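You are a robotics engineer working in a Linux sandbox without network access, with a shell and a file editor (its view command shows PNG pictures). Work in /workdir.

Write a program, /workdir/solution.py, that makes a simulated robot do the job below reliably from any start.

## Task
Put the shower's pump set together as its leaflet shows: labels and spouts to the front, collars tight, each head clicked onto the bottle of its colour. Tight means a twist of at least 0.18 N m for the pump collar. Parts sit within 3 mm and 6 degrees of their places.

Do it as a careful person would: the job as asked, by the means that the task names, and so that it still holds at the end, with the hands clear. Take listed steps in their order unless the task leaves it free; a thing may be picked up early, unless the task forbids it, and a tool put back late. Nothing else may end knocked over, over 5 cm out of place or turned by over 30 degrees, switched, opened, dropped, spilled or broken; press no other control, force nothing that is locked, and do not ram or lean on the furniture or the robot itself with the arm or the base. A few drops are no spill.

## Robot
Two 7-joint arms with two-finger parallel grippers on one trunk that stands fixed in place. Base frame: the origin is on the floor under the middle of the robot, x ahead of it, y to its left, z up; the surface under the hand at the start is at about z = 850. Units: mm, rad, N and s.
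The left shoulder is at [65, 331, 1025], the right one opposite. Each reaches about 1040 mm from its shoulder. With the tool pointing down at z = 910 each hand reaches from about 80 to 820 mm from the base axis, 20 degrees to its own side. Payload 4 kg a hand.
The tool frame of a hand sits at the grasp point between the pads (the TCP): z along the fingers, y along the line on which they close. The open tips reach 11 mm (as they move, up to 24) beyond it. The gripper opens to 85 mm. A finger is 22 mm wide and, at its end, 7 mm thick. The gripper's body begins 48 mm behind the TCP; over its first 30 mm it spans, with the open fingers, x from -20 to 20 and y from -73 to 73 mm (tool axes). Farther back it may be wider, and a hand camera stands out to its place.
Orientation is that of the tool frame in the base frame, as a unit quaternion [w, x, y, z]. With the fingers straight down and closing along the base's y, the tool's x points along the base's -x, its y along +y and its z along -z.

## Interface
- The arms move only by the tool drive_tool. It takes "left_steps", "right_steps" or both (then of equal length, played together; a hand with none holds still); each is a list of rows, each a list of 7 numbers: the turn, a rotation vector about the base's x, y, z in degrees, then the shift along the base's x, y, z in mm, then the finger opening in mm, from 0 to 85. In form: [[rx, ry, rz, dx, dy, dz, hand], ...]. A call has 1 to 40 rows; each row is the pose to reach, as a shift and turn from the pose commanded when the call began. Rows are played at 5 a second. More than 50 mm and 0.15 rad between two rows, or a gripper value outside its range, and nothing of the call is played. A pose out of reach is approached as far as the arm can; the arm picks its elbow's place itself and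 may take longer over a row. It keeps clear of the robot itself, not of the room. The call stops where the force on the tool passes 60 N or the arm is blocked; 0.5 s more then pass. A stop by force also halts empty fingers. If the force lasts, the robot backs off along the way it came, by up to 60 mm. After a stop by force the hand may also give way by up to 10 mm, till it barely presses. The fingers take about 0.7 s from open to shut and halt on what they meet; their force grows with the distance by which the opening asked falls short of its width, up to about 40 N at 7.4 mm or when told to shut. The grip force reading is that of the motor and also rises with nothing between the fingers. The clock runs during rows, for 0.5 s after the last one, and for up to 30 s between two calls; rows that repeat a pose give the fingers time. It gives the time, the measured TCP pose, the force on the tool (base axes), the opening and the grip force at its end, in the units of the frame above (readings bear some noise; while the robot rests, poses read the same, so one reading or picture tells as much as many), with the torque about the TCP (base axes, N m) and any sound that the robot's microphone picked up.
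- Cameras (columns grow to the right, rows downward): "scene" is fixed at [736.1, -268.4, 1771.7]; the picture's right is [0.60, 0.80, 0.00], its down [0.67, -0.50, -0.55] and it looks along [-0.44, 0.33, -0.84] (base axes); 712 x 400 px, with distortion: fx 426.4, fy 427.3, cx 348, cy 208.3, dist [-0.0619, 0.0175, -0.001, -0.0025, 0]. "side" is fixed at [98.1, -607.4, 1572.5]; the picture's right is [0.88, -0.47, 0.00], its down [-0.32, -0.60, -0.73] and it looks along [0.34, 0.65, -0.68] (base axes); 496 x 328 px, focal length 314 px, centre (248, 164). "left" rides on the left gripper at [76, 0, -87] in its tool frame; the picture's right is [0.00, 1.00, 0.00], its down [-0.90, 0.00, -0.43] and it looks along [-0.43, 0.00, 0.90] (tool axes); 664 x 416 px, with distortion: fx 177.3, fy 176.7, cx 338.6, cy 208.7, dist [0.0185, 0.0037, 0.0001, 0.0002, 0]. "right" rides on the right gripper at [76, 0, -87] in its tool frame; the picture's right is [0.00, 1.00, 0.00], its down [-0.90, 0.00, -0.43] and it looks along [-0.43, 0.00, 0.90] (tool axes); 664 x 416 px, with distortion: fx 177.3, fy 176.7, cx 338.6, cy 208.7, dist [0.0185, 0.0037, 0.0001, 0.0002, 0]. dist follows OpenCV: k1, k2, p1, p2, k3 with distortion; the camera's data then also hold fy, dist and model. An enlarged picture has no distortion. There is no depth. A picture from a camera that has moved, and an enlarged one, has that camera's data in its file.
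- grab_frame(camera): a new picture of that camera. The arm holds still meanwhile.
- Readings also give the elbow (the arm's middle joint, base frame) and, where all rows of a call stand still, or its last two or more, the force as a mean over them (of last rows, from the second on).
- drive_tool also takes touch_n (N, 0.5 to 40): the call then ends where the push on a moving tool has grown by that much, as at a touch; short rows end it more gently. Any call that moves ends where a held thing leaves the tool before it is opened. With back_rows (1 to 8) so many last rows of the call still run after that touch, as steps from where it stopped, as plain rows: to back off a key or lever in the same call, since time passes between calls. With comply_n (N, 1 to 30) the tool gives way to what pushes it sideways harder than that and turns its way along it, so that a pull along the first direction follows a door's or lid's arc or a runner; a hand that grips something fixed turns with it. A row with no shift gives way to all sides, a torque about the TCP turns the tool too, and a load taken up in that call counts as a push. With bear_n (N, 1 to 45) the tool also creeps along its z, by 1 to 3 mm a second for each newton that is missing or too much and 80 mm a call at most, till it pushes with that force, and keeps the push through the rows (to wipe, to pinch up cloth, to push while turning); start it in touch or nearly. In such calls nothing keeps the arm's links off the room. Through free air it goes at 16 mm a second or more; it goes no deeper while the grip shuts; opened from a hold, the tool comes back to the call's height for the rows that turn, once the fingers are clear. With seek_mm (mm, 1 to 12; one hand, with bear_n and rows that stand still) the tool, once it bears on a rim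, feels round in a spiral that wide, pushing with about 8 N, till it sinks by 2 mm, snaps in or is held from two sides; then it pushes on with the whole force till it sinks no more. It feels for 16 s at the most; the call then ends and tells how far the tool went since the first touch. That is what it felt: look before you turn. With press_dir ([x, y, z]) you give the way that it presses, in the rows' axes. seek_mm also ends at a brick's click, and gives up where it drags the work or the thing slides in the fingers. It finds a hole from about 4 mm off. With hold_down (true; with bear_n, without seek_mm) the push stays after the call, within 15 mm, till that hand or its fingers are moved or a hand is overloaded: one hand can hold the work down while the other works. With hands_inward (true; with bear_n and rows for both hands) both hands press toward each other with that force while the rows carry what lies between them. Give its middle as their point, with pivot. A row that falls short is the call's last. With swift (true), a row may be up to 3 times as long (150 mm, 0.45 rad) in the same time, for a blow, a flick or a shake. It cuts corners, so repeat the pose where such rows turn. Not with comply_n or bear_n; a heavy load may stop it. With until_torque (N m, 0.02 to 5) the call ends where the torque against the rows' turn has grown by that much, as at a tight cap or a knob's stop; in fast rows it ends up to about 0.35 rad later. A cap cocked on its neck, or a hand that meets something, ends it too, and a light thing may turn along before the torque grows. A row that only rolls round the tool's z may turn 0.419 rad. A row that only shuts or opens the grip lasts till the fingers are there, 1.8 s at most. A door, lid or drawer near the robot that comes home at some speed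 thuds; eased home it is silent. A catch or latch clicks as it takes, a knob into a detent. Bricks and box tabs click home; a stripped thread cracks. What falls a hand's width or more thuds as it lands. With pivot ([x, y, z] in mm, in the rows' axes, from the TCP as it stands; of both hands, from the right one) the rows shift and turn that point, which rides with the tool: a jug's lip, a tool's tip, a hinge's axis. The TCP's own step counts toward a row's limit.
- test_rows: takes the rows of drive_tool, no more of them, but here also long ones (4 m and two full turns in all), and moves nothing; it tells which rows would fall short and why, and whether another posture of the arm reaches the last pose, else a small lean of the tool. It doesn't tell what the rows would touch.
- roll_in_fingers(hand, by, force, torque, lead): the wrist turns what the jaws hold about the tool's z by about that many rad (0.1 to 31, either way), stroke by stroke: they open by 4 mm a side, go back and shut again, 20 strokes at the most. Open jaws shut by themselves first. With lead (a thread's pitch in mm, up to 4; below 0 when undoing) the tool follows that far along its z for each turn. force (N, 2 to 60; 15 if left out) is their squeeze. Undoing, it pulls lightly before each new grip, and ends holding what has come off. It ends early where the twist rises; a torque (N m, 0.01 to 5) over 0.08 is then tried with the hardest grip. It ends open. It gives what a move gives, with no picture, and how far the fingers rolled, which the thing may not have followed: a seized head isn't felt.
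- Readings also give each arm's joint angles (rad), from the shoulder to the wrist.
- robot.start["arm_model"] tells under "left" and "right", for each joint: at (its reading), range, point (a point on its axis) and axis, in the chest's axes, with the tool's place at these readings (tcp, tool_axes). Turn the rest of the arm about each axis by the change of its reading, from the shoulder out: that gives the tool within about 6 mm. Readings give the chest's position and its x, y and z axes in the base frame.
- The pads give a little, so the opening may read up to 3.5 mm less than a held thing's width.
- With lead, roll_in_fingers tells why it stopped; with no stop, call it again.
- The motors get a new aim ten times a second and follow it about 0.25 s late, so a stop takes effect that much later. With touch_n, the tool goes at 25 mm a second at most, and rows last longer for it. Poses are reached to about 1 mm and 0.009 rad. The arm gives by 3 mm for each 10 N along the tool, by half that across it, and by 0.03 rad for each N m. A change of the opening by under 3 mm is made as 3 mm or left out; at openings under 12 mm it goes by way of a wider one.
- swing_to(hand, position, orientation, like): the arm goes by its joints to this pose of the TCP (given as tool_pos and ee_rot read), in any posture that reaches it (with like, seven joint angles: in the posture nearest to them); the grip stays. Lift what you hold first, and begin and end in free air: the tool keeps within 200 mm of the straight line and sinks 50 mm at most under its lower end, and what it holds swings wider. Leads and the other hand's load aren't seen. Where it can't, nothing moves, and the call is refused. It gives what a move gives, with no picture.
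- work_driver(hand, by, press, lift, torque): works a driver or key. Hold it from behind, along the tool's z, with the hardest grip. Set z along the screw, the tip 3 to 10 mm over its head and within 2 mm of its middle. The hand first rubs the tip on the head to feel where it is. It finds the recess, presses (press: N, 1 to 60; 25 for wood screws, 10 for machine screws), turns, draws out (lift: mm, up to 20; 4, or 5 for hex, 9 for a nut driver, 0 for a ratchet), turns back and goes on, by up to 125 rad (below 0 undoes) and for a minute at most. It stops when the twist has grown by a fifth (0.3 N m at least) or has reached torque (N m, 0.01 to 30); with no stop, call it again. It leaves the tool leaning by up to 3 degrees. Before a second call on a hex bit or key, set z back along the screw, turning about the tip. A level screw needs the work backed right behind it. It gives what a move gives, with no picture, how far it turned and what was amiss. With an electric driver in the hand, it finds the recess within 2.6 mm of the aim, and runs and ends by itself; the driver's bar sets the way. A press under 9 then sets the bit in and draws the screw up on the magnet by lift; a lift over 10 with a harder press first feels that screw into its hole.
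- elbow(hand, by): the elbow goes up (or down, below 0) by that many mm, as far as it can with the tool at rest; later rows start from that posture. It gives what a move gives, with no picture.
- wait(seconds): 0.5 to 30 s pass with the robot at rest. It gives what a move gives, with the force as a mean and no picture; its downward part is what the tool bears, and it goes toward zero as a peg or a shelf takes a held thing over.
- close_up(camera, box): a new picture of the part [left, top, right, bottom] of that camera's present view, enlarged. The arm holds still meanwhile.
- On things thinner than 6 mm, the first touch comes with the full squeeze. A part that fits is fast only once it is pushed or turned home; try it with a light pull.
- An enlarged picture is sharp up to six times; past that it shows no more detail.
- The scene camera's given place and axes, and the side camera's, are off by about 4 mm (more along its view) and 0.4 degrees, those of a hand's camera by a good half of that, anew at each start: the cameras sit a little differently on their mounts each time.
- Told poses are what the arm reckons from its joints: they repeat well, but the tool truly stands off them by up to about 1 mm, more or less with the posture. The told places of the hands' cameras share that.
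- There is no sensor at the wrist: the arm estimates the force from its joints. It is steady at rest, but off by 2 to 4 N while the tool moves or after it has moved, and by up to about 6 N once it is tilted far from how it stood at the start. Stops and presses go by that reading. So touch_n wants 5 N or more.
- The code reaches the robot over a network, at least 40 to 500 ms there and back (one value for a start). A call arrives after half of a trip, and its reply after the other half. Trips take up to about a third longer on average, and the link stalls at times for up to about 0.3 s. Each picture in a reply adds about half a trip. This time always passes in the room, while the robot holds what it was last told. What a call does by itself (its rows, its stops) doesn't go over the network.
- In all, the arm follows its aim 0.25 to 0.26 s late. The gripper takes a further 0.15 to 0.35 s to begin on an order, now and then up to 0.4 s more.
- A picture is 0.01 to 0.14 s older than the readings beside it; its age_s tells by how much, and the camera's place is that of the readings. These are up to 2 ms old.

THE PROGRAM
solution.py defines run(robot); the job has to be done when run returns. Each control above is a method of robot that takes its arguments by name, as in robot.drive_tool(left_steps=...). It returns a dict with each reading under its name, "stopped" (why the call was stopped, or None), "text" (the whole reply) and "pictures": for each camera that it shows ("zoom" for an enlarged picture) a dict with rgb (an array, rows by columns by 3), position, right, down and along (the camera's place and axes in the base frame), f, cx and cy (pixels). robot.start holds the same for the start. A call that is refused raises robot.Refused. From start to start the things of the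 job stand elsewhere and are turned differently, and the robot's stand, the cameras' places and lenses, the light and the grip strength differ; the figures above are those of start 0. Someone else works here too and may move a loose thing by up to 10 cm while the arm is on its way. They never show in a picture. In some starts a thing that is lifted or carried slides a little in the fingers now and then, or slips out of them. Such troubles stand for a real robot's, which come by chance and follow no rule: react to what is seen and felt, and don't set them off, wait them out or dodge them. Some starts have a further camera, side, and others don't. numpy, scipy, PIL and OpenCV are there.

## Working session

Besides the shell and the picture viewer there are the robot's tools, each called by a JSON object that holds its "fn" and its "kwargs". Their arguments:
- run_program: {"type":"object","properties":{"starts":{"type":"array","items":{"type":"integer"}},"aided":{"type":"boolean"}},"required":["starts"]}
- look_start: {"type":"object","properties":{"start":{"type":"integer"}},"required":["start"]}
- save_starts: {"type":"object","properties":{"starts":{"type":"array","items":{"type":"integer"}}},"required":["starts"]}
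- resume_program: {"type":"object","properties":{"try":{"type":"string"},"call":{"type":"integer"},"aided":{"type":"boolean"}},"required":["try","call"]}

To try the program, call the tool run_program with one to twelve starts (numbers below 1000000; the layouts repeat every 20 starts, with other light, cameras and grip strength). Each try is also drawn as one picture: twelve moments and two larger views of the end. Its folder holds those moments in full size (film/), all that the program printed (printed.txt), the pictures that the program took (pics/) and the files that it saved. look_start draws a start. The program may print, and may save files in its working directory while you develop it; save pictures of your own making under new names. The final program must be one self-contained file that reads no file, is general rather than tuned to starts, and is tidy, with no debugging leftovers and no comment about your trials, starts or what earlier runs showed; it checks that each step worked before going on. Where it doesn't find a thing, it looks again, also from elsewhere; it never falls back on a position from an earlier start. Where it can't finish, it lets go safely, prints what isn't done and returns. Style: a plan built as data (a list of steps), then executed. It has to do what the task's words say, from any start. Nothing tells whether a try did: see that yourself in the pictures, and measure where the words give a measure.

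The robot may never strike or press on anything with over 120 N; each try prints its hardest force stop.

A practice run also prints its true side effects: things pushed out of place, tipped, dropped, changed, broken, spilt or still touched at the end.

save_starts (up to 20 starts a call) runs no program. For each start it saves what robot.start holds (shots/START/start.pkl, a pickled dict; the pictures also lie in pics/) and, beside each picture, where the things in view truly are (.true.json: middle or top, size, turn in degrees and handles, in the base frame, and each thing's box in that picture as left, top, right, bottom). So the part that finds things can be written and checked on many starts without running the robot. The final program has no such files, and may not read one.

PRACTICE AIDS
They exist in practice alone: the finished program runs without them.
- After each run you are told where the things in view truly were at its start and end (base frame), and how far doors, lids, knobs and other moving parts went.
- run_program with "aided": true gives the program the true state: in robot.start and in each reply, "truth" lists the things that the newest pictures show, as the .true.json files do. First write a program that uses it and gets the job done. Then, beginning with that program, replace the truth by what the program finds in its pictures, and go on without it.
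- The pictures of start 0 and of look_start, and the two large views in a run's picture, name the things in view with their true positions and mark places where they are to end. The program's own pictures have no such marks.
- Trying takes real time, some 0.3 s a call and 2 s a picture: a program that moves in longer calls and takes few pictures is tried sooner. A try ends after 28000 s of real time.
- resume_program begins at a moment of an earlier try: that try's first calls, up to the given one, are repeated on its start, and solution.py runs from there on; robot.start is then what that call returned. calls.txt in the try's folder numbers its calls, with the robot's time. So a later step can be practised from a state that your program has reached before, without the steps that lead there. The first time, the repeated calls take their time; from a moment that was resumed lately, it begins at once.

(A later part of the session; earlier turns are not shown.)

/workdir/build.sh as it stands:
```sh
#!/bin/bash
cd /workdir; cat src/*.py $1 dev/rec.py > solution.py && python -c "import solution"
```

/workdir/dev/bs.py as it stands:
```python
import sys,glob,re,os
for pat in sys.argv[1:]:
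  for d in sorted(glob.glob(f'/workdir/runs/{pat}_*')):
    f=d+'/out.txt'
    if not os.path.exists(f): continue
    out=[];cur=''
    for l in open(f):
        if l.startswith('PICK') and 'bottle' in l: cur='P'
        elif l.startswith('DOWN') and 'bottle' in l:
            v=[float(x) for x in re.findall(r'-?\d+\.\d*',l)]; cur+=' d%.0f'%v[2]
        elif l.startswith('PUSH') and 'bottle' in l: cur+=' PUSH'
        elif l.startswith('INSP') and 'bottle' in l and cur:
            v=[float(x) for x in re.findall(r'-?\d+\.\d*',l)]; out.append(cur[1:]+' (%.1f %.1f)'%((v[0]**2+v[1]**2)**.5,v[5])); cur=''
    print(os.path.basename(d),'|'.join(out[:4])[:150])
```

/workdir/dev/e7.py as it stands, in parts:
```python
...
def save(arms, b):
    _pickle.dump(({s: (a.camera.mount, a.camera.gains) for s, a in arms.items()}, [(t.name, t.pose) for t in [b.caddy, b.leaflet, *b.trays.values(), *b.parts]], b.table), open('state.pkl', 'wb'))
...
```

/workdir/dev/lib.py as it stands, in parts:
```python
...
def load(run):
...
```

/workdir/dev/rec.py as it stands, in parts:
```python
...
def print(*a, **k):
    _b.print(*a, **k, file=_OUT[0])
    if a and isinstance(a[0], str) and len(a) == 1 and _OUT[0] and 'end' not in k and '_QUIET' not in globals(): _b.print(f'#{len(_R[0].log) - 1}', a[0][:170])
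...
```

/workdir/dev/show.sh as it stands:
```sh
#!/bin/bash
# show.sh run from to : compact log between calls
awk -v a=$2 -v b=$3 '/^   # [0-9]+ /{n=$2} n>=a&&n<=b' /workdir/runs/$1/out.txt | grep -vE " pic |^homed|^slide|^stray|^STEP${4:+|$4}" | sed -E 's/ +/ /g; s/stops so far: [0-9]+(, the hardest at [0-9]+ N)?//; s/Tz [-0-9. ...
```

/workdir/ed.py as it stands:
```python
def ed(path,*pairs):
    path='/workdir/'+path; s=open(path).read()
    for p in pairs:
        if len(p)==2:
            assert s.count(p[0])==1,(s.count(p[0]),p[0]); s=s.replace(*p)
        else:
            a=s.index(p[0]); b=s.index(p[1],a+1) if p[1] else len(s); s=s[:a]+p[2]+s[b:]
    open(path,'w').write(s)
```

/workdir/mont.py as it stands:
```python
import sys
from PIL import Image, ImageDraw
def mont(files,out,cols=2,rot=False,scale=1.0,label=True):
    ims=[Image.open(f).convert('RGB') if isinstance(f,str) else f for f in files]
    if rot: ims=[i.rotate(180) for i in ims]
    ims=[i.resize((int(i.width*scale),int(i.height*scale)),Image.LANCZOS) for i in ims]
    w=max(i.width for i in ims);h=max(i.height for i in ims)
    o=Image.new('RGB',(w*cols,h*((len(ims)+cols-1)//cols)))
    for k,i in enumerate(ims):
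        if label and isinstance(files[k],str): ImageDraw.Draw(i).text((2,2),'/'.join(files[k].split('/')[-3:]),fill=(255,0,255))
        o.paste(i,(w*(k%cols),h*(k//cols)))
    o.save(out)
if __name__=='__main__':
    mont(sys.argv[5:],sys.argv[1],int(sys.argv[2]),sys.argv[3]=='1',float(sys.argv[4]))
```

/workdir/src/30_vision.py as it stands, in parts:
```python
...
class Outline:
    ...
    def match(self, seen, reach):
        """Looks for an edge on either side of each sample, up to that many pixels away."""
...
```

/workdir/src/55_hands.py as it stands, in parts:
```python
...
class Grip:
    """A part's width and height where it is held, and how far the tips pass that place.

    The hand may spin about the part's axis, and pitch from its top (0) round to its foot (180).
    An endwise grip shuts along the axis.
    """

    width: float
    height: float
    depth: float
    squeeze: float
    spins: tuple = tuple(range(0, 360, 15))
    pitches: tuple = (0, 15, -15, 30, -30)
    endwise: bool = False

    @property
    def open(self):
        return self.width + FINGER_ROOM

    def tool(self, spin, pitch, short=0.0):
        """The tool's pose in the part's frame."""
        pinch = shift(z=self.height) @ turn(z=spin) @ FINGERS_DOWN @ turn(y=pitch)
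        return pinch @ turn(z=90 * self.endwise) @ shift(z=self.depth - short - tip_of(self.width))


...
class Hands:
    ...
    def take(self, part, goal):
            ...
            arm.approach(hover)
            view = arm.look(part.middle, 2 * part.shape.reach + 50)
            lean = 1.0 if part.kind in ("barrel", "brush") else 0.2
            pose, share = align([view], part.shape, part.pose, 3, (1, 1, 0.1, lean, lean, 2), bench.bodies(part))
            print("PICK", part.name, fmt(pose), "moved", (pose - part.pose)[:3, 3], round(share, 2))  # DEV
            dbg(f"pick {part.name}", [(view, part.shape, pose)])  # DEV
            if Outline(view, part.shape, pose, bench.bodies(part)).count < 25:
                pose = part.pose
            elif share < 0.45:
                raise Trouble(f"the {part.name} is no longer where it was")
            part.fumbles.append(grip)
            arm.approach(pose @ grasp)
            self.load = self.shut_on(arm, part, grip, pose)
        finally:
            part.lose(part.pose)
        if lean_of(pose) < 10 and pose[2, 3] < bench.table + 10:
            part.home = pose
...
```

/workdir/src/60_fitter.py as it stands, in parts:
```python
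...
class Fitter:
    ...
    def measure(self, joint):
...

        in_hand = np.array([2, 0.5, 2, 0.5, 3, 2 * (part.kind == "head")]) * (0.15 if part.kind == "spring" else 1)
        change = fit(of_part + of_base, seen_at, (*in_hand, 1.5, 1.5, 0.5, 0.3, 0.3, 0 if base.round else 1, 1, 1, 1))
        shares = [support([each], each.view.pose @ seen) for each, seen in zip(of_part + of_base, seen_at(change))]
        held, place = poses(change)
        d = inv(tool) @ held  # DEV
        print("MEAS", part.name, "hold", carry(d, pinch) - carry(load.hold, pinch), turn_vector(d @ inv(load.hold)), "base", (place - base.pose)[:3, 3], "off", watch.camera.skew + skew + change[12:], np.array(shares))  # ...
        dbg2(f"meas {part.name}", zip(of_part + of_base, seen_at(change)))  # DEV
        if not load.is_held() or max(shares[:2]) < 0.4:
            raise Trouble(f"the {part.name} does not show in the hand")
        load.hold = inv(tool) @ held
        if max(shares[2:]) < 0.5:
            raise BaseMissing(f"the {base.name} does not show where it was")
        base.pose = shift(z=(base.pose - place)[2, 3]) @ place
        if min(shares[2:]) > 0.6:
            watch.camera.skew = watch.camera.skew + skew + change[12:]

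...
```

```bash
cd /workdir; dev/show.sh 045_start215 362 384 | cut -c1-130; grep -n "collar" runs/045_start215/out.txt | head -8 | cut -c1-150; ls runs/045_start215 | grep -v "^cp" | tr '\n' ' ' | cut -c1-600; cat > dev/pv.py <<'EOF'
import pickle,sys,cv2,numpy as np
from PIL import Image,ImageDraw
L=pickle.load(open(f'/workdir/runs/{sys.argv[1]}/log.pkl','rb')); cols,k=int(sys.argv[2]),float(sys.argv[3]); ims=[]
for a in sys.argv[4:]:
    lo,_,hi=a.partition('-')
    for n in range(int(lo),int(hi or lo)+1):
        if L[n][0]=='close_up':
            im=Image.fromarray(np.uint8(255*(cv2.imdecode(L[n][2]['pictures']['zoom']['png'],1)/255)**0.8)); im=im.resize((int(664*k),int(416*k)),Image.LANCZOS); ImageDraw.Draw(im).text((3,3),str(n),fill=(255,0,255)); ims.append(im)
w,h=ims[0].size; S=Image.new('RGB',(w*cols,h*((len(ims)+cols-1)//cols)))
for i,im in enumerate(ims): S.paste(im,(i%cols*w,i//cols*h))
S.save('/workdir/v/a.png')
EOF
rm -f v/*.png; python dev/pv.py 045_start215 3 0.8 37-47 364-375
```

```text
INSP piston [ 0.77 -0.24 0.85] lean [-0.09 0.06] yaw -0.0 0.8
grasp right 6.5 9 [ 0. 0. 25.99] lean [-0. 0.] yaw -15.0
 # 364 r [405.0, -250.3, 1063.0] F [-1.7, 1.1, -1.0] op 42.0 0.1  
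 # 365 r [405.0, -249.5, 965.6] F [0.2, -0.3, 0.7] op 42.0 0.1  
 # 366 r {8} [404.8, -249.6, 921.1] F [0.3, -1.9, 0.1] op 42.0 0.1  
PICK collar [ 404.49 -249.78 854.97] lean [-0.01 -0.09] yaw 1.9 moved [-0.19 0.36 0.01] 0.96
 # 368 r {8} [404.4, -249.8, 880.9] F [0.3, -1.4, -0.1] op 42.0 0.0  
 # 369 r [404.4, -249.7, 881.0] F [0.2, -1.4, -0.2] op 31.5 19.5  
 # 370 r [404.4, -249.7, 925.8] F [-2.0, 1.1, -1.5] op 30.0 10.9  
 # 371 r [404.3, -249.4, 1064.5] F [-0.1, -0.3, -2.2] op 30.0 10.6  
 # 372 r [331.9, 0.5, 1063.6] F [-1.7, -0.9, -1.0] op 30.0 10.4  
MEAS collar hold [0.1 0.14 0.48] [ 0. 1.23 -0. ] base [-0.41 -0.68 0.18] off [-0.69 1.49 -0.79] [0.46 0.16 0.81 0.72]
 # 375 r {8} [331.3, -0.9, 1043.5] F [-2.0, -0.5, -0.4] op 30.0 10.2  
MEAS collar hold [ 0.17 -0.28 -0.25] [-0. -1.28 -0. ] base [-0.1 -0.09 0.06] off [-0.63 1.5 -0.71] [0.48 0.18 0.81 0.67]
 # 378 r [331.3, -0.6, 1041.5] F [-2.1, -0.2, -1.5] op 30.0 10.5  
 # 379 r [331.3, -0.4, 1040.2] F [-2.4, -1.7, -0.3] op 30.0 10.2  
 # 380 r {6} [331.2, -0.3, 1030.5] F [0.4, 0.4, 1.1] op 30.0 9.8   9 : touch
DOWN collar [ 0.17 0.1 26.02]
 # 381 r {6} [331.7, 0.0, 1030.0] F [-1.3, -0.1, 0.9] op 30.4 10.1   5 : touch
DOWN collar [ 0.77 0.52 25.52]
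 # 382 r {8} [329.9, -0.5, 1042.4] F [-1.2, -0.2, -1.5] op 30.4 10.0  
MEAS collar hold [ 0.13 -0.15 -0.48] [-0.06 0.38 -0. ] base [-0.11 -0.23 0.1 ] off [-0.6 1.56 -0.75] [0.44 0.15 0.84 0.67]
527:STEP insert the collar of the orange bottle [real 789 cpu 68]
533:PICK collar [ 404.49 -249.78  854.97] lean [-0.01 -0.09] yaw 1.9 moved [-0.19  0.36  0.01] 0.96
542:MEAS collar hold [0.1  0.14 0.48] [ 0.    1.23 -0.  ] base [-0.41 -0.68  0.18] off [-0.69  1.49 -0.79] [0.46 0.16 0.81 0.72]
547:MEAS collar hold [ 0.17 -0.28 -0.25] [-0.   -1.28 -0.  ] base [-0.1  -0.09  0.06] off [-0.63  1.5  -0.71] [0.48 0.18 0.81 0.67]
552:DOWN collar [ 0.17  0.1  26.02]
554:DOWN collar [ 0.77  0.52 25.52]
559:MEAS collar hold [ 0.13 -0.15 -0.48] [-0.06  0.38 -0.  ] base [-0.11 -0.23  0.1 ] off [-0.6   1.56 -0.75] [0.44 0.15 0.84 0.67]
566:DOWN collar [ 0.14  0.67 26.71]
calls.txt d0037_leaflet.jpg d0061_pick_orange_bottle.jpg d0069_meas_orange_bottle.jpg d0072_meas_orange_bottle.jpg d0083_meas_orange_bottle.jpg d0091_meas_orange_bottle.jpg d0100_insp_orange_bottle.jpg d0104_pick_green_bottle.jpg d0112_meas_green_bottle.jpg d0115_meas_green_bottle.jpg d0126_insp_green_bottle.jpg d0129_pick_blue_bottle.jpg d0136_meas_blue_bottle.jpg d0139_meas_blue_bottle.jpg d0150_meas_blue_bottle.jpg d0158_insp_blue_bottle.jpg d0161_pick_barrel.jpg d0168_meas_barrel.jpg d0171_meas_barrel.jpg d0179_insp_barrel.jpg d0182_pick_barrel.jpg d0189_meas_barrel.jpg d0192_meas_barrel.j
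```

View /workdir/v/a.png

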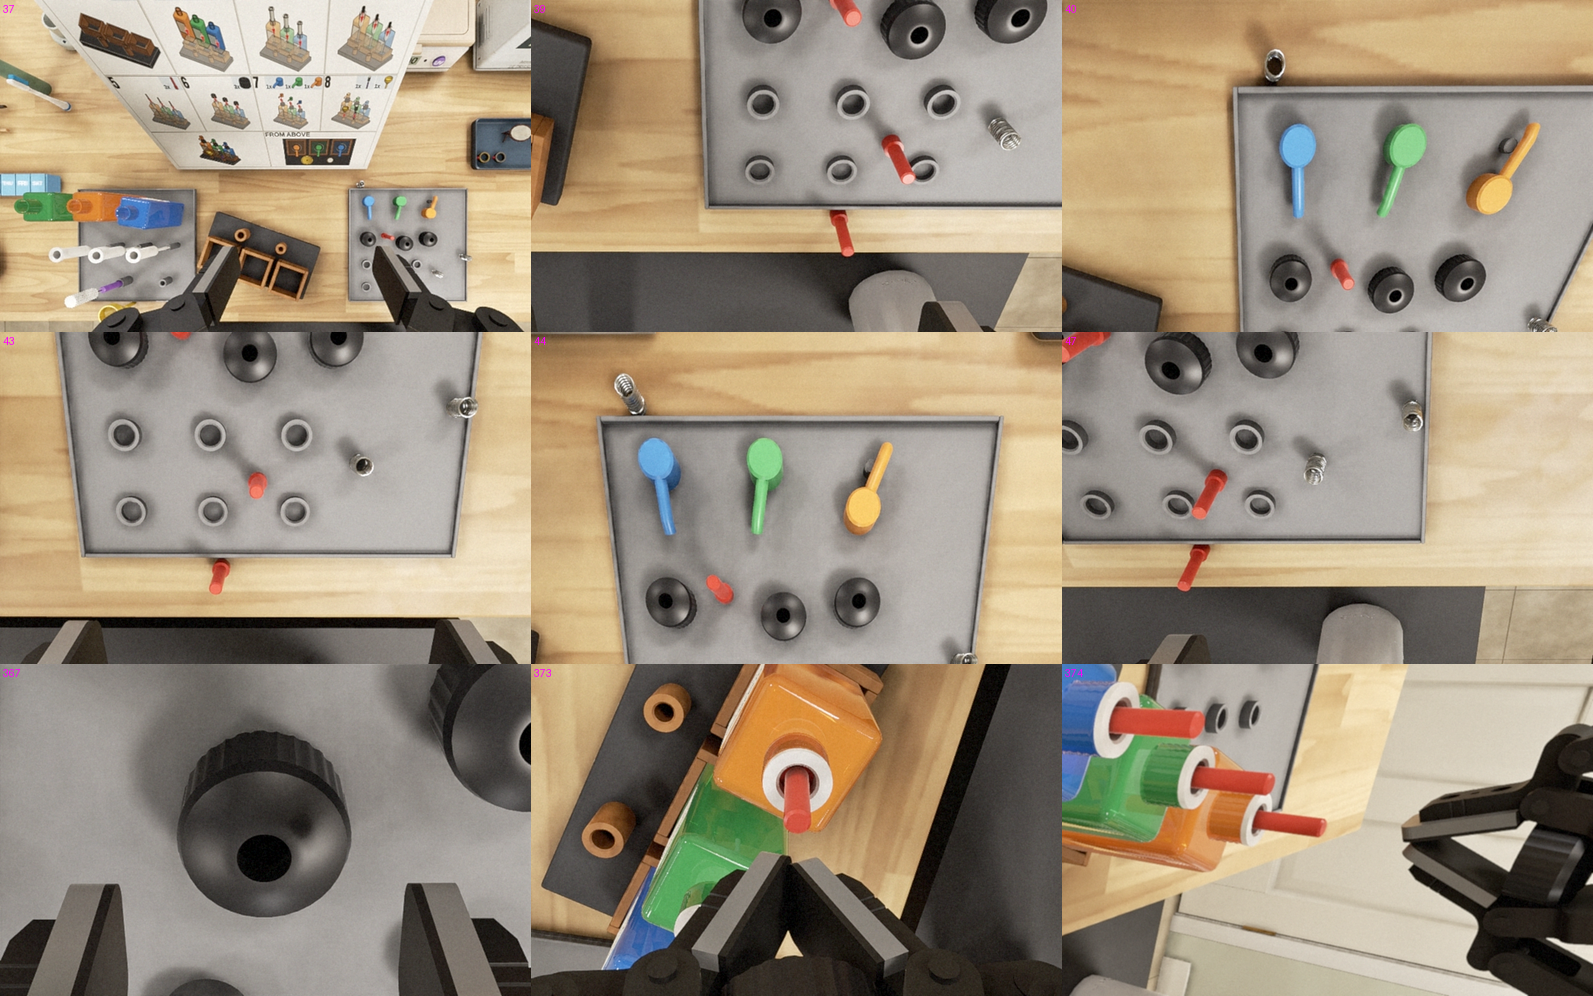

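```bash
cd /workdir; python - <<'EOF'
import re,glob,collections,numpy as np
num=lambda s:[float(x) for x in re.findall(r'-?\d+\.?\d*(?:e[-+]\d+)?',s)]
D=collections.defaultdict(list)
for f in sorted(glob.glob('/workdir/runs/04[25]_*/out.txt')+glob.glob('/workdir/runs/039_*/out.txt')):
    n=0;r=f.split('/')[-2].replace('start','')
    for l in open(f):
        l=l.strip(); m=re.match(r'# (\d+) ',l)
        if m: n=int(m[1]); continue
        if r=='045_215' and 370<n<495: continue
        w=l.split()
        if l.startswith('MEAS'):
            v=num(l); k=w[w.index('hold')-1]; D['hand',k].append((max(v[12:14]),f'{r}:{n}')); D['base',k].append((max(v[14:16]),f'{r}:{n}'))
        elif l.startswith(('INSP','PICK')):
            k=l[:l.index('[')].split()[-1]; D[w[0],k].append((num(l)[-1],f'{r}:{n}'))
        elif l.startswith('BORE'): D['bore',''].append((-num(l)[0],f'{r}:{n}'))
        elif l.startswith('calibrated'): D['cal',''].append((min(num(l)[3:5]),f'{r}:{n}'))
        elif l.startswith('fixture'): D['fix',w[1]].append((num(l)[-2],f'{r}:{n}'))
for k in sorted(D): print(*k,len(D[k]),*[f'{a:.2f}@{b}' for a,b in sorted(D[k])[:4]])
EOF
```

```text
INSP barrel 86 0.71@039_50:145 0.73@039_50:165 0.74@042_90:206 0.74@045_218:169
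INSP bottle 85 0.73@045_219:125 0.74@039_66:102 0.76@039_47:78 0.76@045_216:85
INSP brush 28 0.65@039_45:553 0.65@042_85:596 0.65@042_87:584 0.67@039_57:562
INSP collar 160 0.80@039_50:343 0.80@042_80:465 0.80@042_84:360 0.81@039_79:363
INSP funnel 28 0.88@039_79:832 0.88@042_87:610 0.88@045_215:771 0.90@039_47:721
INSP head 160 0.77@039_50:514 0.77@042_83:512 0.79@039_47:646 0.79@039_50:448
INSP piston 86 0.72@039_61:479 0.75@039_50:275 0.76@039_66:620 0.76@042_88:322
PICK barrel 84 0.73@039_45:154 0.73@042_85:162 0.74@042_85:127 0.75@039_45:131
PICK bottle 90 0.78@042_86:100 0.78@042_91:61 0.79@045_219:64 0.80@042_86:60
PICK brush 29 0.68@039_45:536 0.69@039_50:519 0.69@042_85:579 0.69@045_214:541
PICK collar 84 0.00@039_79:682 0.49@039_79:401 0.70@039_47:547 0.71@039_47:582
PICK funnel 28 0.93@045_219:590 0.94@039_47:703 0.95@039_61:637 0.95@039_79:815
PICK head 82 0.12@042_84:495 0.50@039_47:650 0.87@042_91:491 0.88@039_61:549
PICK piston 81 0.89@042_88:304 0.90@045_210:310 0.91@039_79:312 0.91@042_80:348
PICK spring 95 0.00@042_90:406 0.09@042_87:220 0.16@042_80:204 0.26@039_61:250
base barrel 168 0.74@039_50:135 0.75@045_217:164 0.77@039_50:138 0.77@039_57:163
base bottle 179 0.83@039_50:69 0.84@039_47:114 0.84@042_82:110 0.84@042_88:125
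base brush 56 0.82@039_47:689 0.83@045_212:545 0.84@045_215:736 0.84@045_219:571
base collar 174 0.62@039_79:431 0.65@039_79:458 0.66@039_79:441 0.67@039_79:448
base funnel 56 0.76@039_47:713 0.76@039_79:825 0.78@042_87:599 0.81@045_213:624
base head 160 0.82@045_217:464 0.84@045_215:642 0.85@039_47:624 0.85@039_47:657
base piston 163 0.66@045_218:331 0.73@042_88:292 0.74@039_50:310 0.74@042_88:336
base spring 162 0.76@039_57:204 0.77@039_43:263 0.78@039_47:482 0.79@039_43:266
bore  81 -0.85@042_83:228 -0.81@042_91:231 -0.75@042_90:437 -0.67@042_88:278
cal  60 0.90@039_66:33 0.90@039_57:33 0.91@045_217:38 0.91@039_47:34
fix caddy 30 0.66@042_90:10 0.67@042_85:10 0.68@039_43:8 0.68@045_210:9
fix leaflet 30 0.74@042_80:37 0.83@042_88:36 0.83@045_216:37 0.83@045_217:40
fix tray 60 0.51@042_84:35 0.52@042_86:36 0.54@039_50:35 0.54@045_218:36
hand barrel 168 0.76@039_79:135 0.76@039_79:156 0.76@042_84:154 0.76@042_85:196
hand bottle 179 0.79@045_219:117 0.80@039_57:118 0.80@042_82:110 0.80@042_88:125
hand brush 56 0.67@039_79:802 0.68@039_45:546 0.68@042_82:513 0.68@042_85:589
hand collar 174 0.56@039_79:419 0.57@039_79:490 0.57@039_79:507 0.58@039_79:472
hand funnel 56 0.78@039_47:710 0.78@045_215:760 0.80@045_217:591 0.81@039_57:574
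hand head 160 0.81@039_47:657 0.81@039_57:439 0.81@042_88:450 0.81@045_210:505
hand piston 163 0.79@042_83:308 0.79@045_217:313 0.80@039_43:333 0.80@039_50:263
hand spring 162 0.58@042_87:256 0.59@039_57:204 0.59@039_61:406 0.59@042_83:196
```

```bash
cd /workdir; dev/show.sh 039_start47 646 660 | cut -c1-140; rm -f v/*.png; python mont.py v/a.png 2 0 1 runs/039_start47/d0651_pick*.jpg runs/039_start47/d065[6-9]_meas*.jpg; dev/show.sh 045_start215 70 100 | grep -E "DOWN|MEAS|turned|INSP"; python dev/bs.py 045
```

```text
INSP orange head [0.56 0.84 0.15] lean [-0.06 -0.26] yaw 0.6 0.79
grasp right 4.4 10 [-0. 0. 26.66] lean [-0. -0.] yaw 60.0
 # 647 r [443.0, -176.6, 1070.4] F [-2.3, 0.6, -0.7] op 31.6 0.1  
 # 648 r [443.1, -176.4, 966.1] F [-1.4, -0.4, -0.4] op 31.6 0.0  
 # 649 r {8} [443.2, -175.9, 921.2] F [-0.8, 1.0, -0.2] op 31.6 0.2  
PICK blue head [ 440.69 -176.42 854.95] lean [ 0.04 -0.03] yaw -83.8 moved [-2.52 -0.36 0.01] 0.5
 # 651 r {8} [440.7, -177.1, 881.4] F [-1.0, 3.5, -0.1] op 31.6 0.1  
 # 652 r [441.1, -176.1, 881.5] F [-1.5, 2.2, -1.4] op 21.7 34.3  
 # 653 r [440.6, -176.3, 927.2] F [0.3, 2.5, -0.1] op 21.7 35.0  
 # 654 r [440.2, -176.5, 1072.9] F [0.5, 0.3, -0.1] op 21.7 34.7  
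 # 655 r [396.7, 131.9, 1071.7] F [-0.9, 1.2, -1.1] op 21.7 26.8  
MEAS blue head hold [-2.85 0.02 -0.52] [-0.25 1.55 0.72] base [ 0.67 -0.47 -0.65] off [-0.29 -1.08 0.57] [0.81 0.67 0.81 0.85]
 # 658 r {8} [395.2, 133.5, 1042.7] F [0.7, 1.3, 0.4] op 21.7 27.2  
MEAS blue head hold [ 0.05 -0. 0.03] [-0.11 0.19 0.08] base [-0.43 -0.42 -0.49] off [ 0.24 -0.98 0.1 ] [0.85 0.67 0.89 0.88]
turned 0.2 0.81
MEAS orange bottle hold [-0.07 0.01 -0.1 ] [0. 0.1 0. ] base [-0.28 0. 0.08] off [-0.45 -1.5 -0.22] [0.8 0.86 0.91 0.81]
DOWN orange bottle [-0.4 0.21 23.95]
DOWN orange bottle [-0.2 0.31 23.85]
turned 0.2 0.8
MEAS orange bottle hold [-0.07 0.01 0.09] [ 0.14 0.01 -0. ] base [0.11 0.06 0.24] off [-0.54 -1.51 -0.35] [0.8 0.85 0.91 0.82]
DOWN orange bottle [-0.18 -0.26 23.85]
DOWN orange bottle [ 0.02 0.08 23.45]
turned 0.3 0.81
MEAS orange bottle hold [ 0.12 -0.01 -0.13] [-0.08 -0.1 -0. ] base [0.06 0.1 0.04] off [-0.73 -1.35 -0.3 ] [0.81 0.84 0.91 0.8 ]
DOWN orange bottle [ 0.91 -0.63 0.28]
INSP orange bottle [-0.56 -0.8 0.43] lean [-0.06 0.05] yaw -0.2 0.81
045_start210  d23 d23 d0 (0.2 -0.3)| d-0 (0.3 0.1)| d-0 (0.5 0.2)
045_start211  d-0 (2.3 0.3)| d0 (0.2 -0.2)| d0 (0.3 0.2)
045_start212  d-0 (0.7 -0.1)| d-0 (0.9 -0.3)| d-0 (0.5 -0.1)
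045_start213  d-0 (0.3 -0.1)| d-0 (1.0 -0.0)| d-0 (0.2 -0.5)
045_start214  d-0 (0.5 0.0)| d23 d23 d0 (0.5 0.5)| d-0 (0.8 -0.3)
045_start215  d24 d24 d24 d23 d0 (1.0 -0.2)| d-0 (0.7 0.6)| d24 d23 d0 (0.4 0.3)
045_start216  d0 (0.3 0.1)| d-0 (0.2 -0.3)| d-0 (0.2 0.3)
045_start217  d24 d1 (0.8 -0.1)| d1 (0.3 -0.1)| d0 (0.6 0.1)
045_start218  d-0 (1.1 -0.1)| d-0 (0.4 0.6)| d-0 (0.9 0.2)
045_start219  d0 (0.4 0.1)| d-0 (0.4 0.8)| d-0 (0.5 -0.0)Traceback (most recent call last):
  File "/workdir/mont.py", line 14, in <module>
    mont(sys.argv[5:],sys.argv[1],int(sys.argv[2]),sys.argv[3]=='1',float(sys.argv[4]))
    ~~~~^^^^^^^^^^^^^^^^^^^^^^^^^^^^^^^^^^^^^^^^^^^^^^^^^^^^^^^^^^^^^^^^^^^^^^^^^^^^^^^
  File "/workdir/mont.py", line 4, in mont
    ims=[Image.open(f).convert('RGB') if isinstance(f,str) else f for f in files]
         ~~~~~~~~~~^^^
    fp = builtins.open(filename, "rb")
FileNotFoundError: [Errno 2] No such file or directory: 'runs/039_start47/d0651_pick*.jpg'
```

View /workdir/v/a.png

```text
The path /workdir/v/a.png does not exist. Please provide a valid path.
```

```bash
cd /workdir; python - <<'EOF'
from ed import ed
ed('src/35_things.py',
('''    @property
    def round(self):''','''    @property
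    def least_support(self):
        """How much of its outline has to show in a clear close-up; coils and bristles have vague ones."""
        return 0.45 if self.kind in ("spring", "brush") else 0.6

    @property
    def round(self):'''))
ed('src/60_fitter.py',('''max(shares[:2]) < 0.4:''','''max(shares[:2]) < part.least_support:'''))
ed('src/55_hands.py',('''            elif share < 0.45:''','''            elif share < (part.least_support if part.pose is part.home else 0.45):'''))
EOF
./build.sh; df -h /workdir | tail -1; du -sh runs
```

```text
/dev/vda        252G   20G   62G  25% /
19G	runs
```

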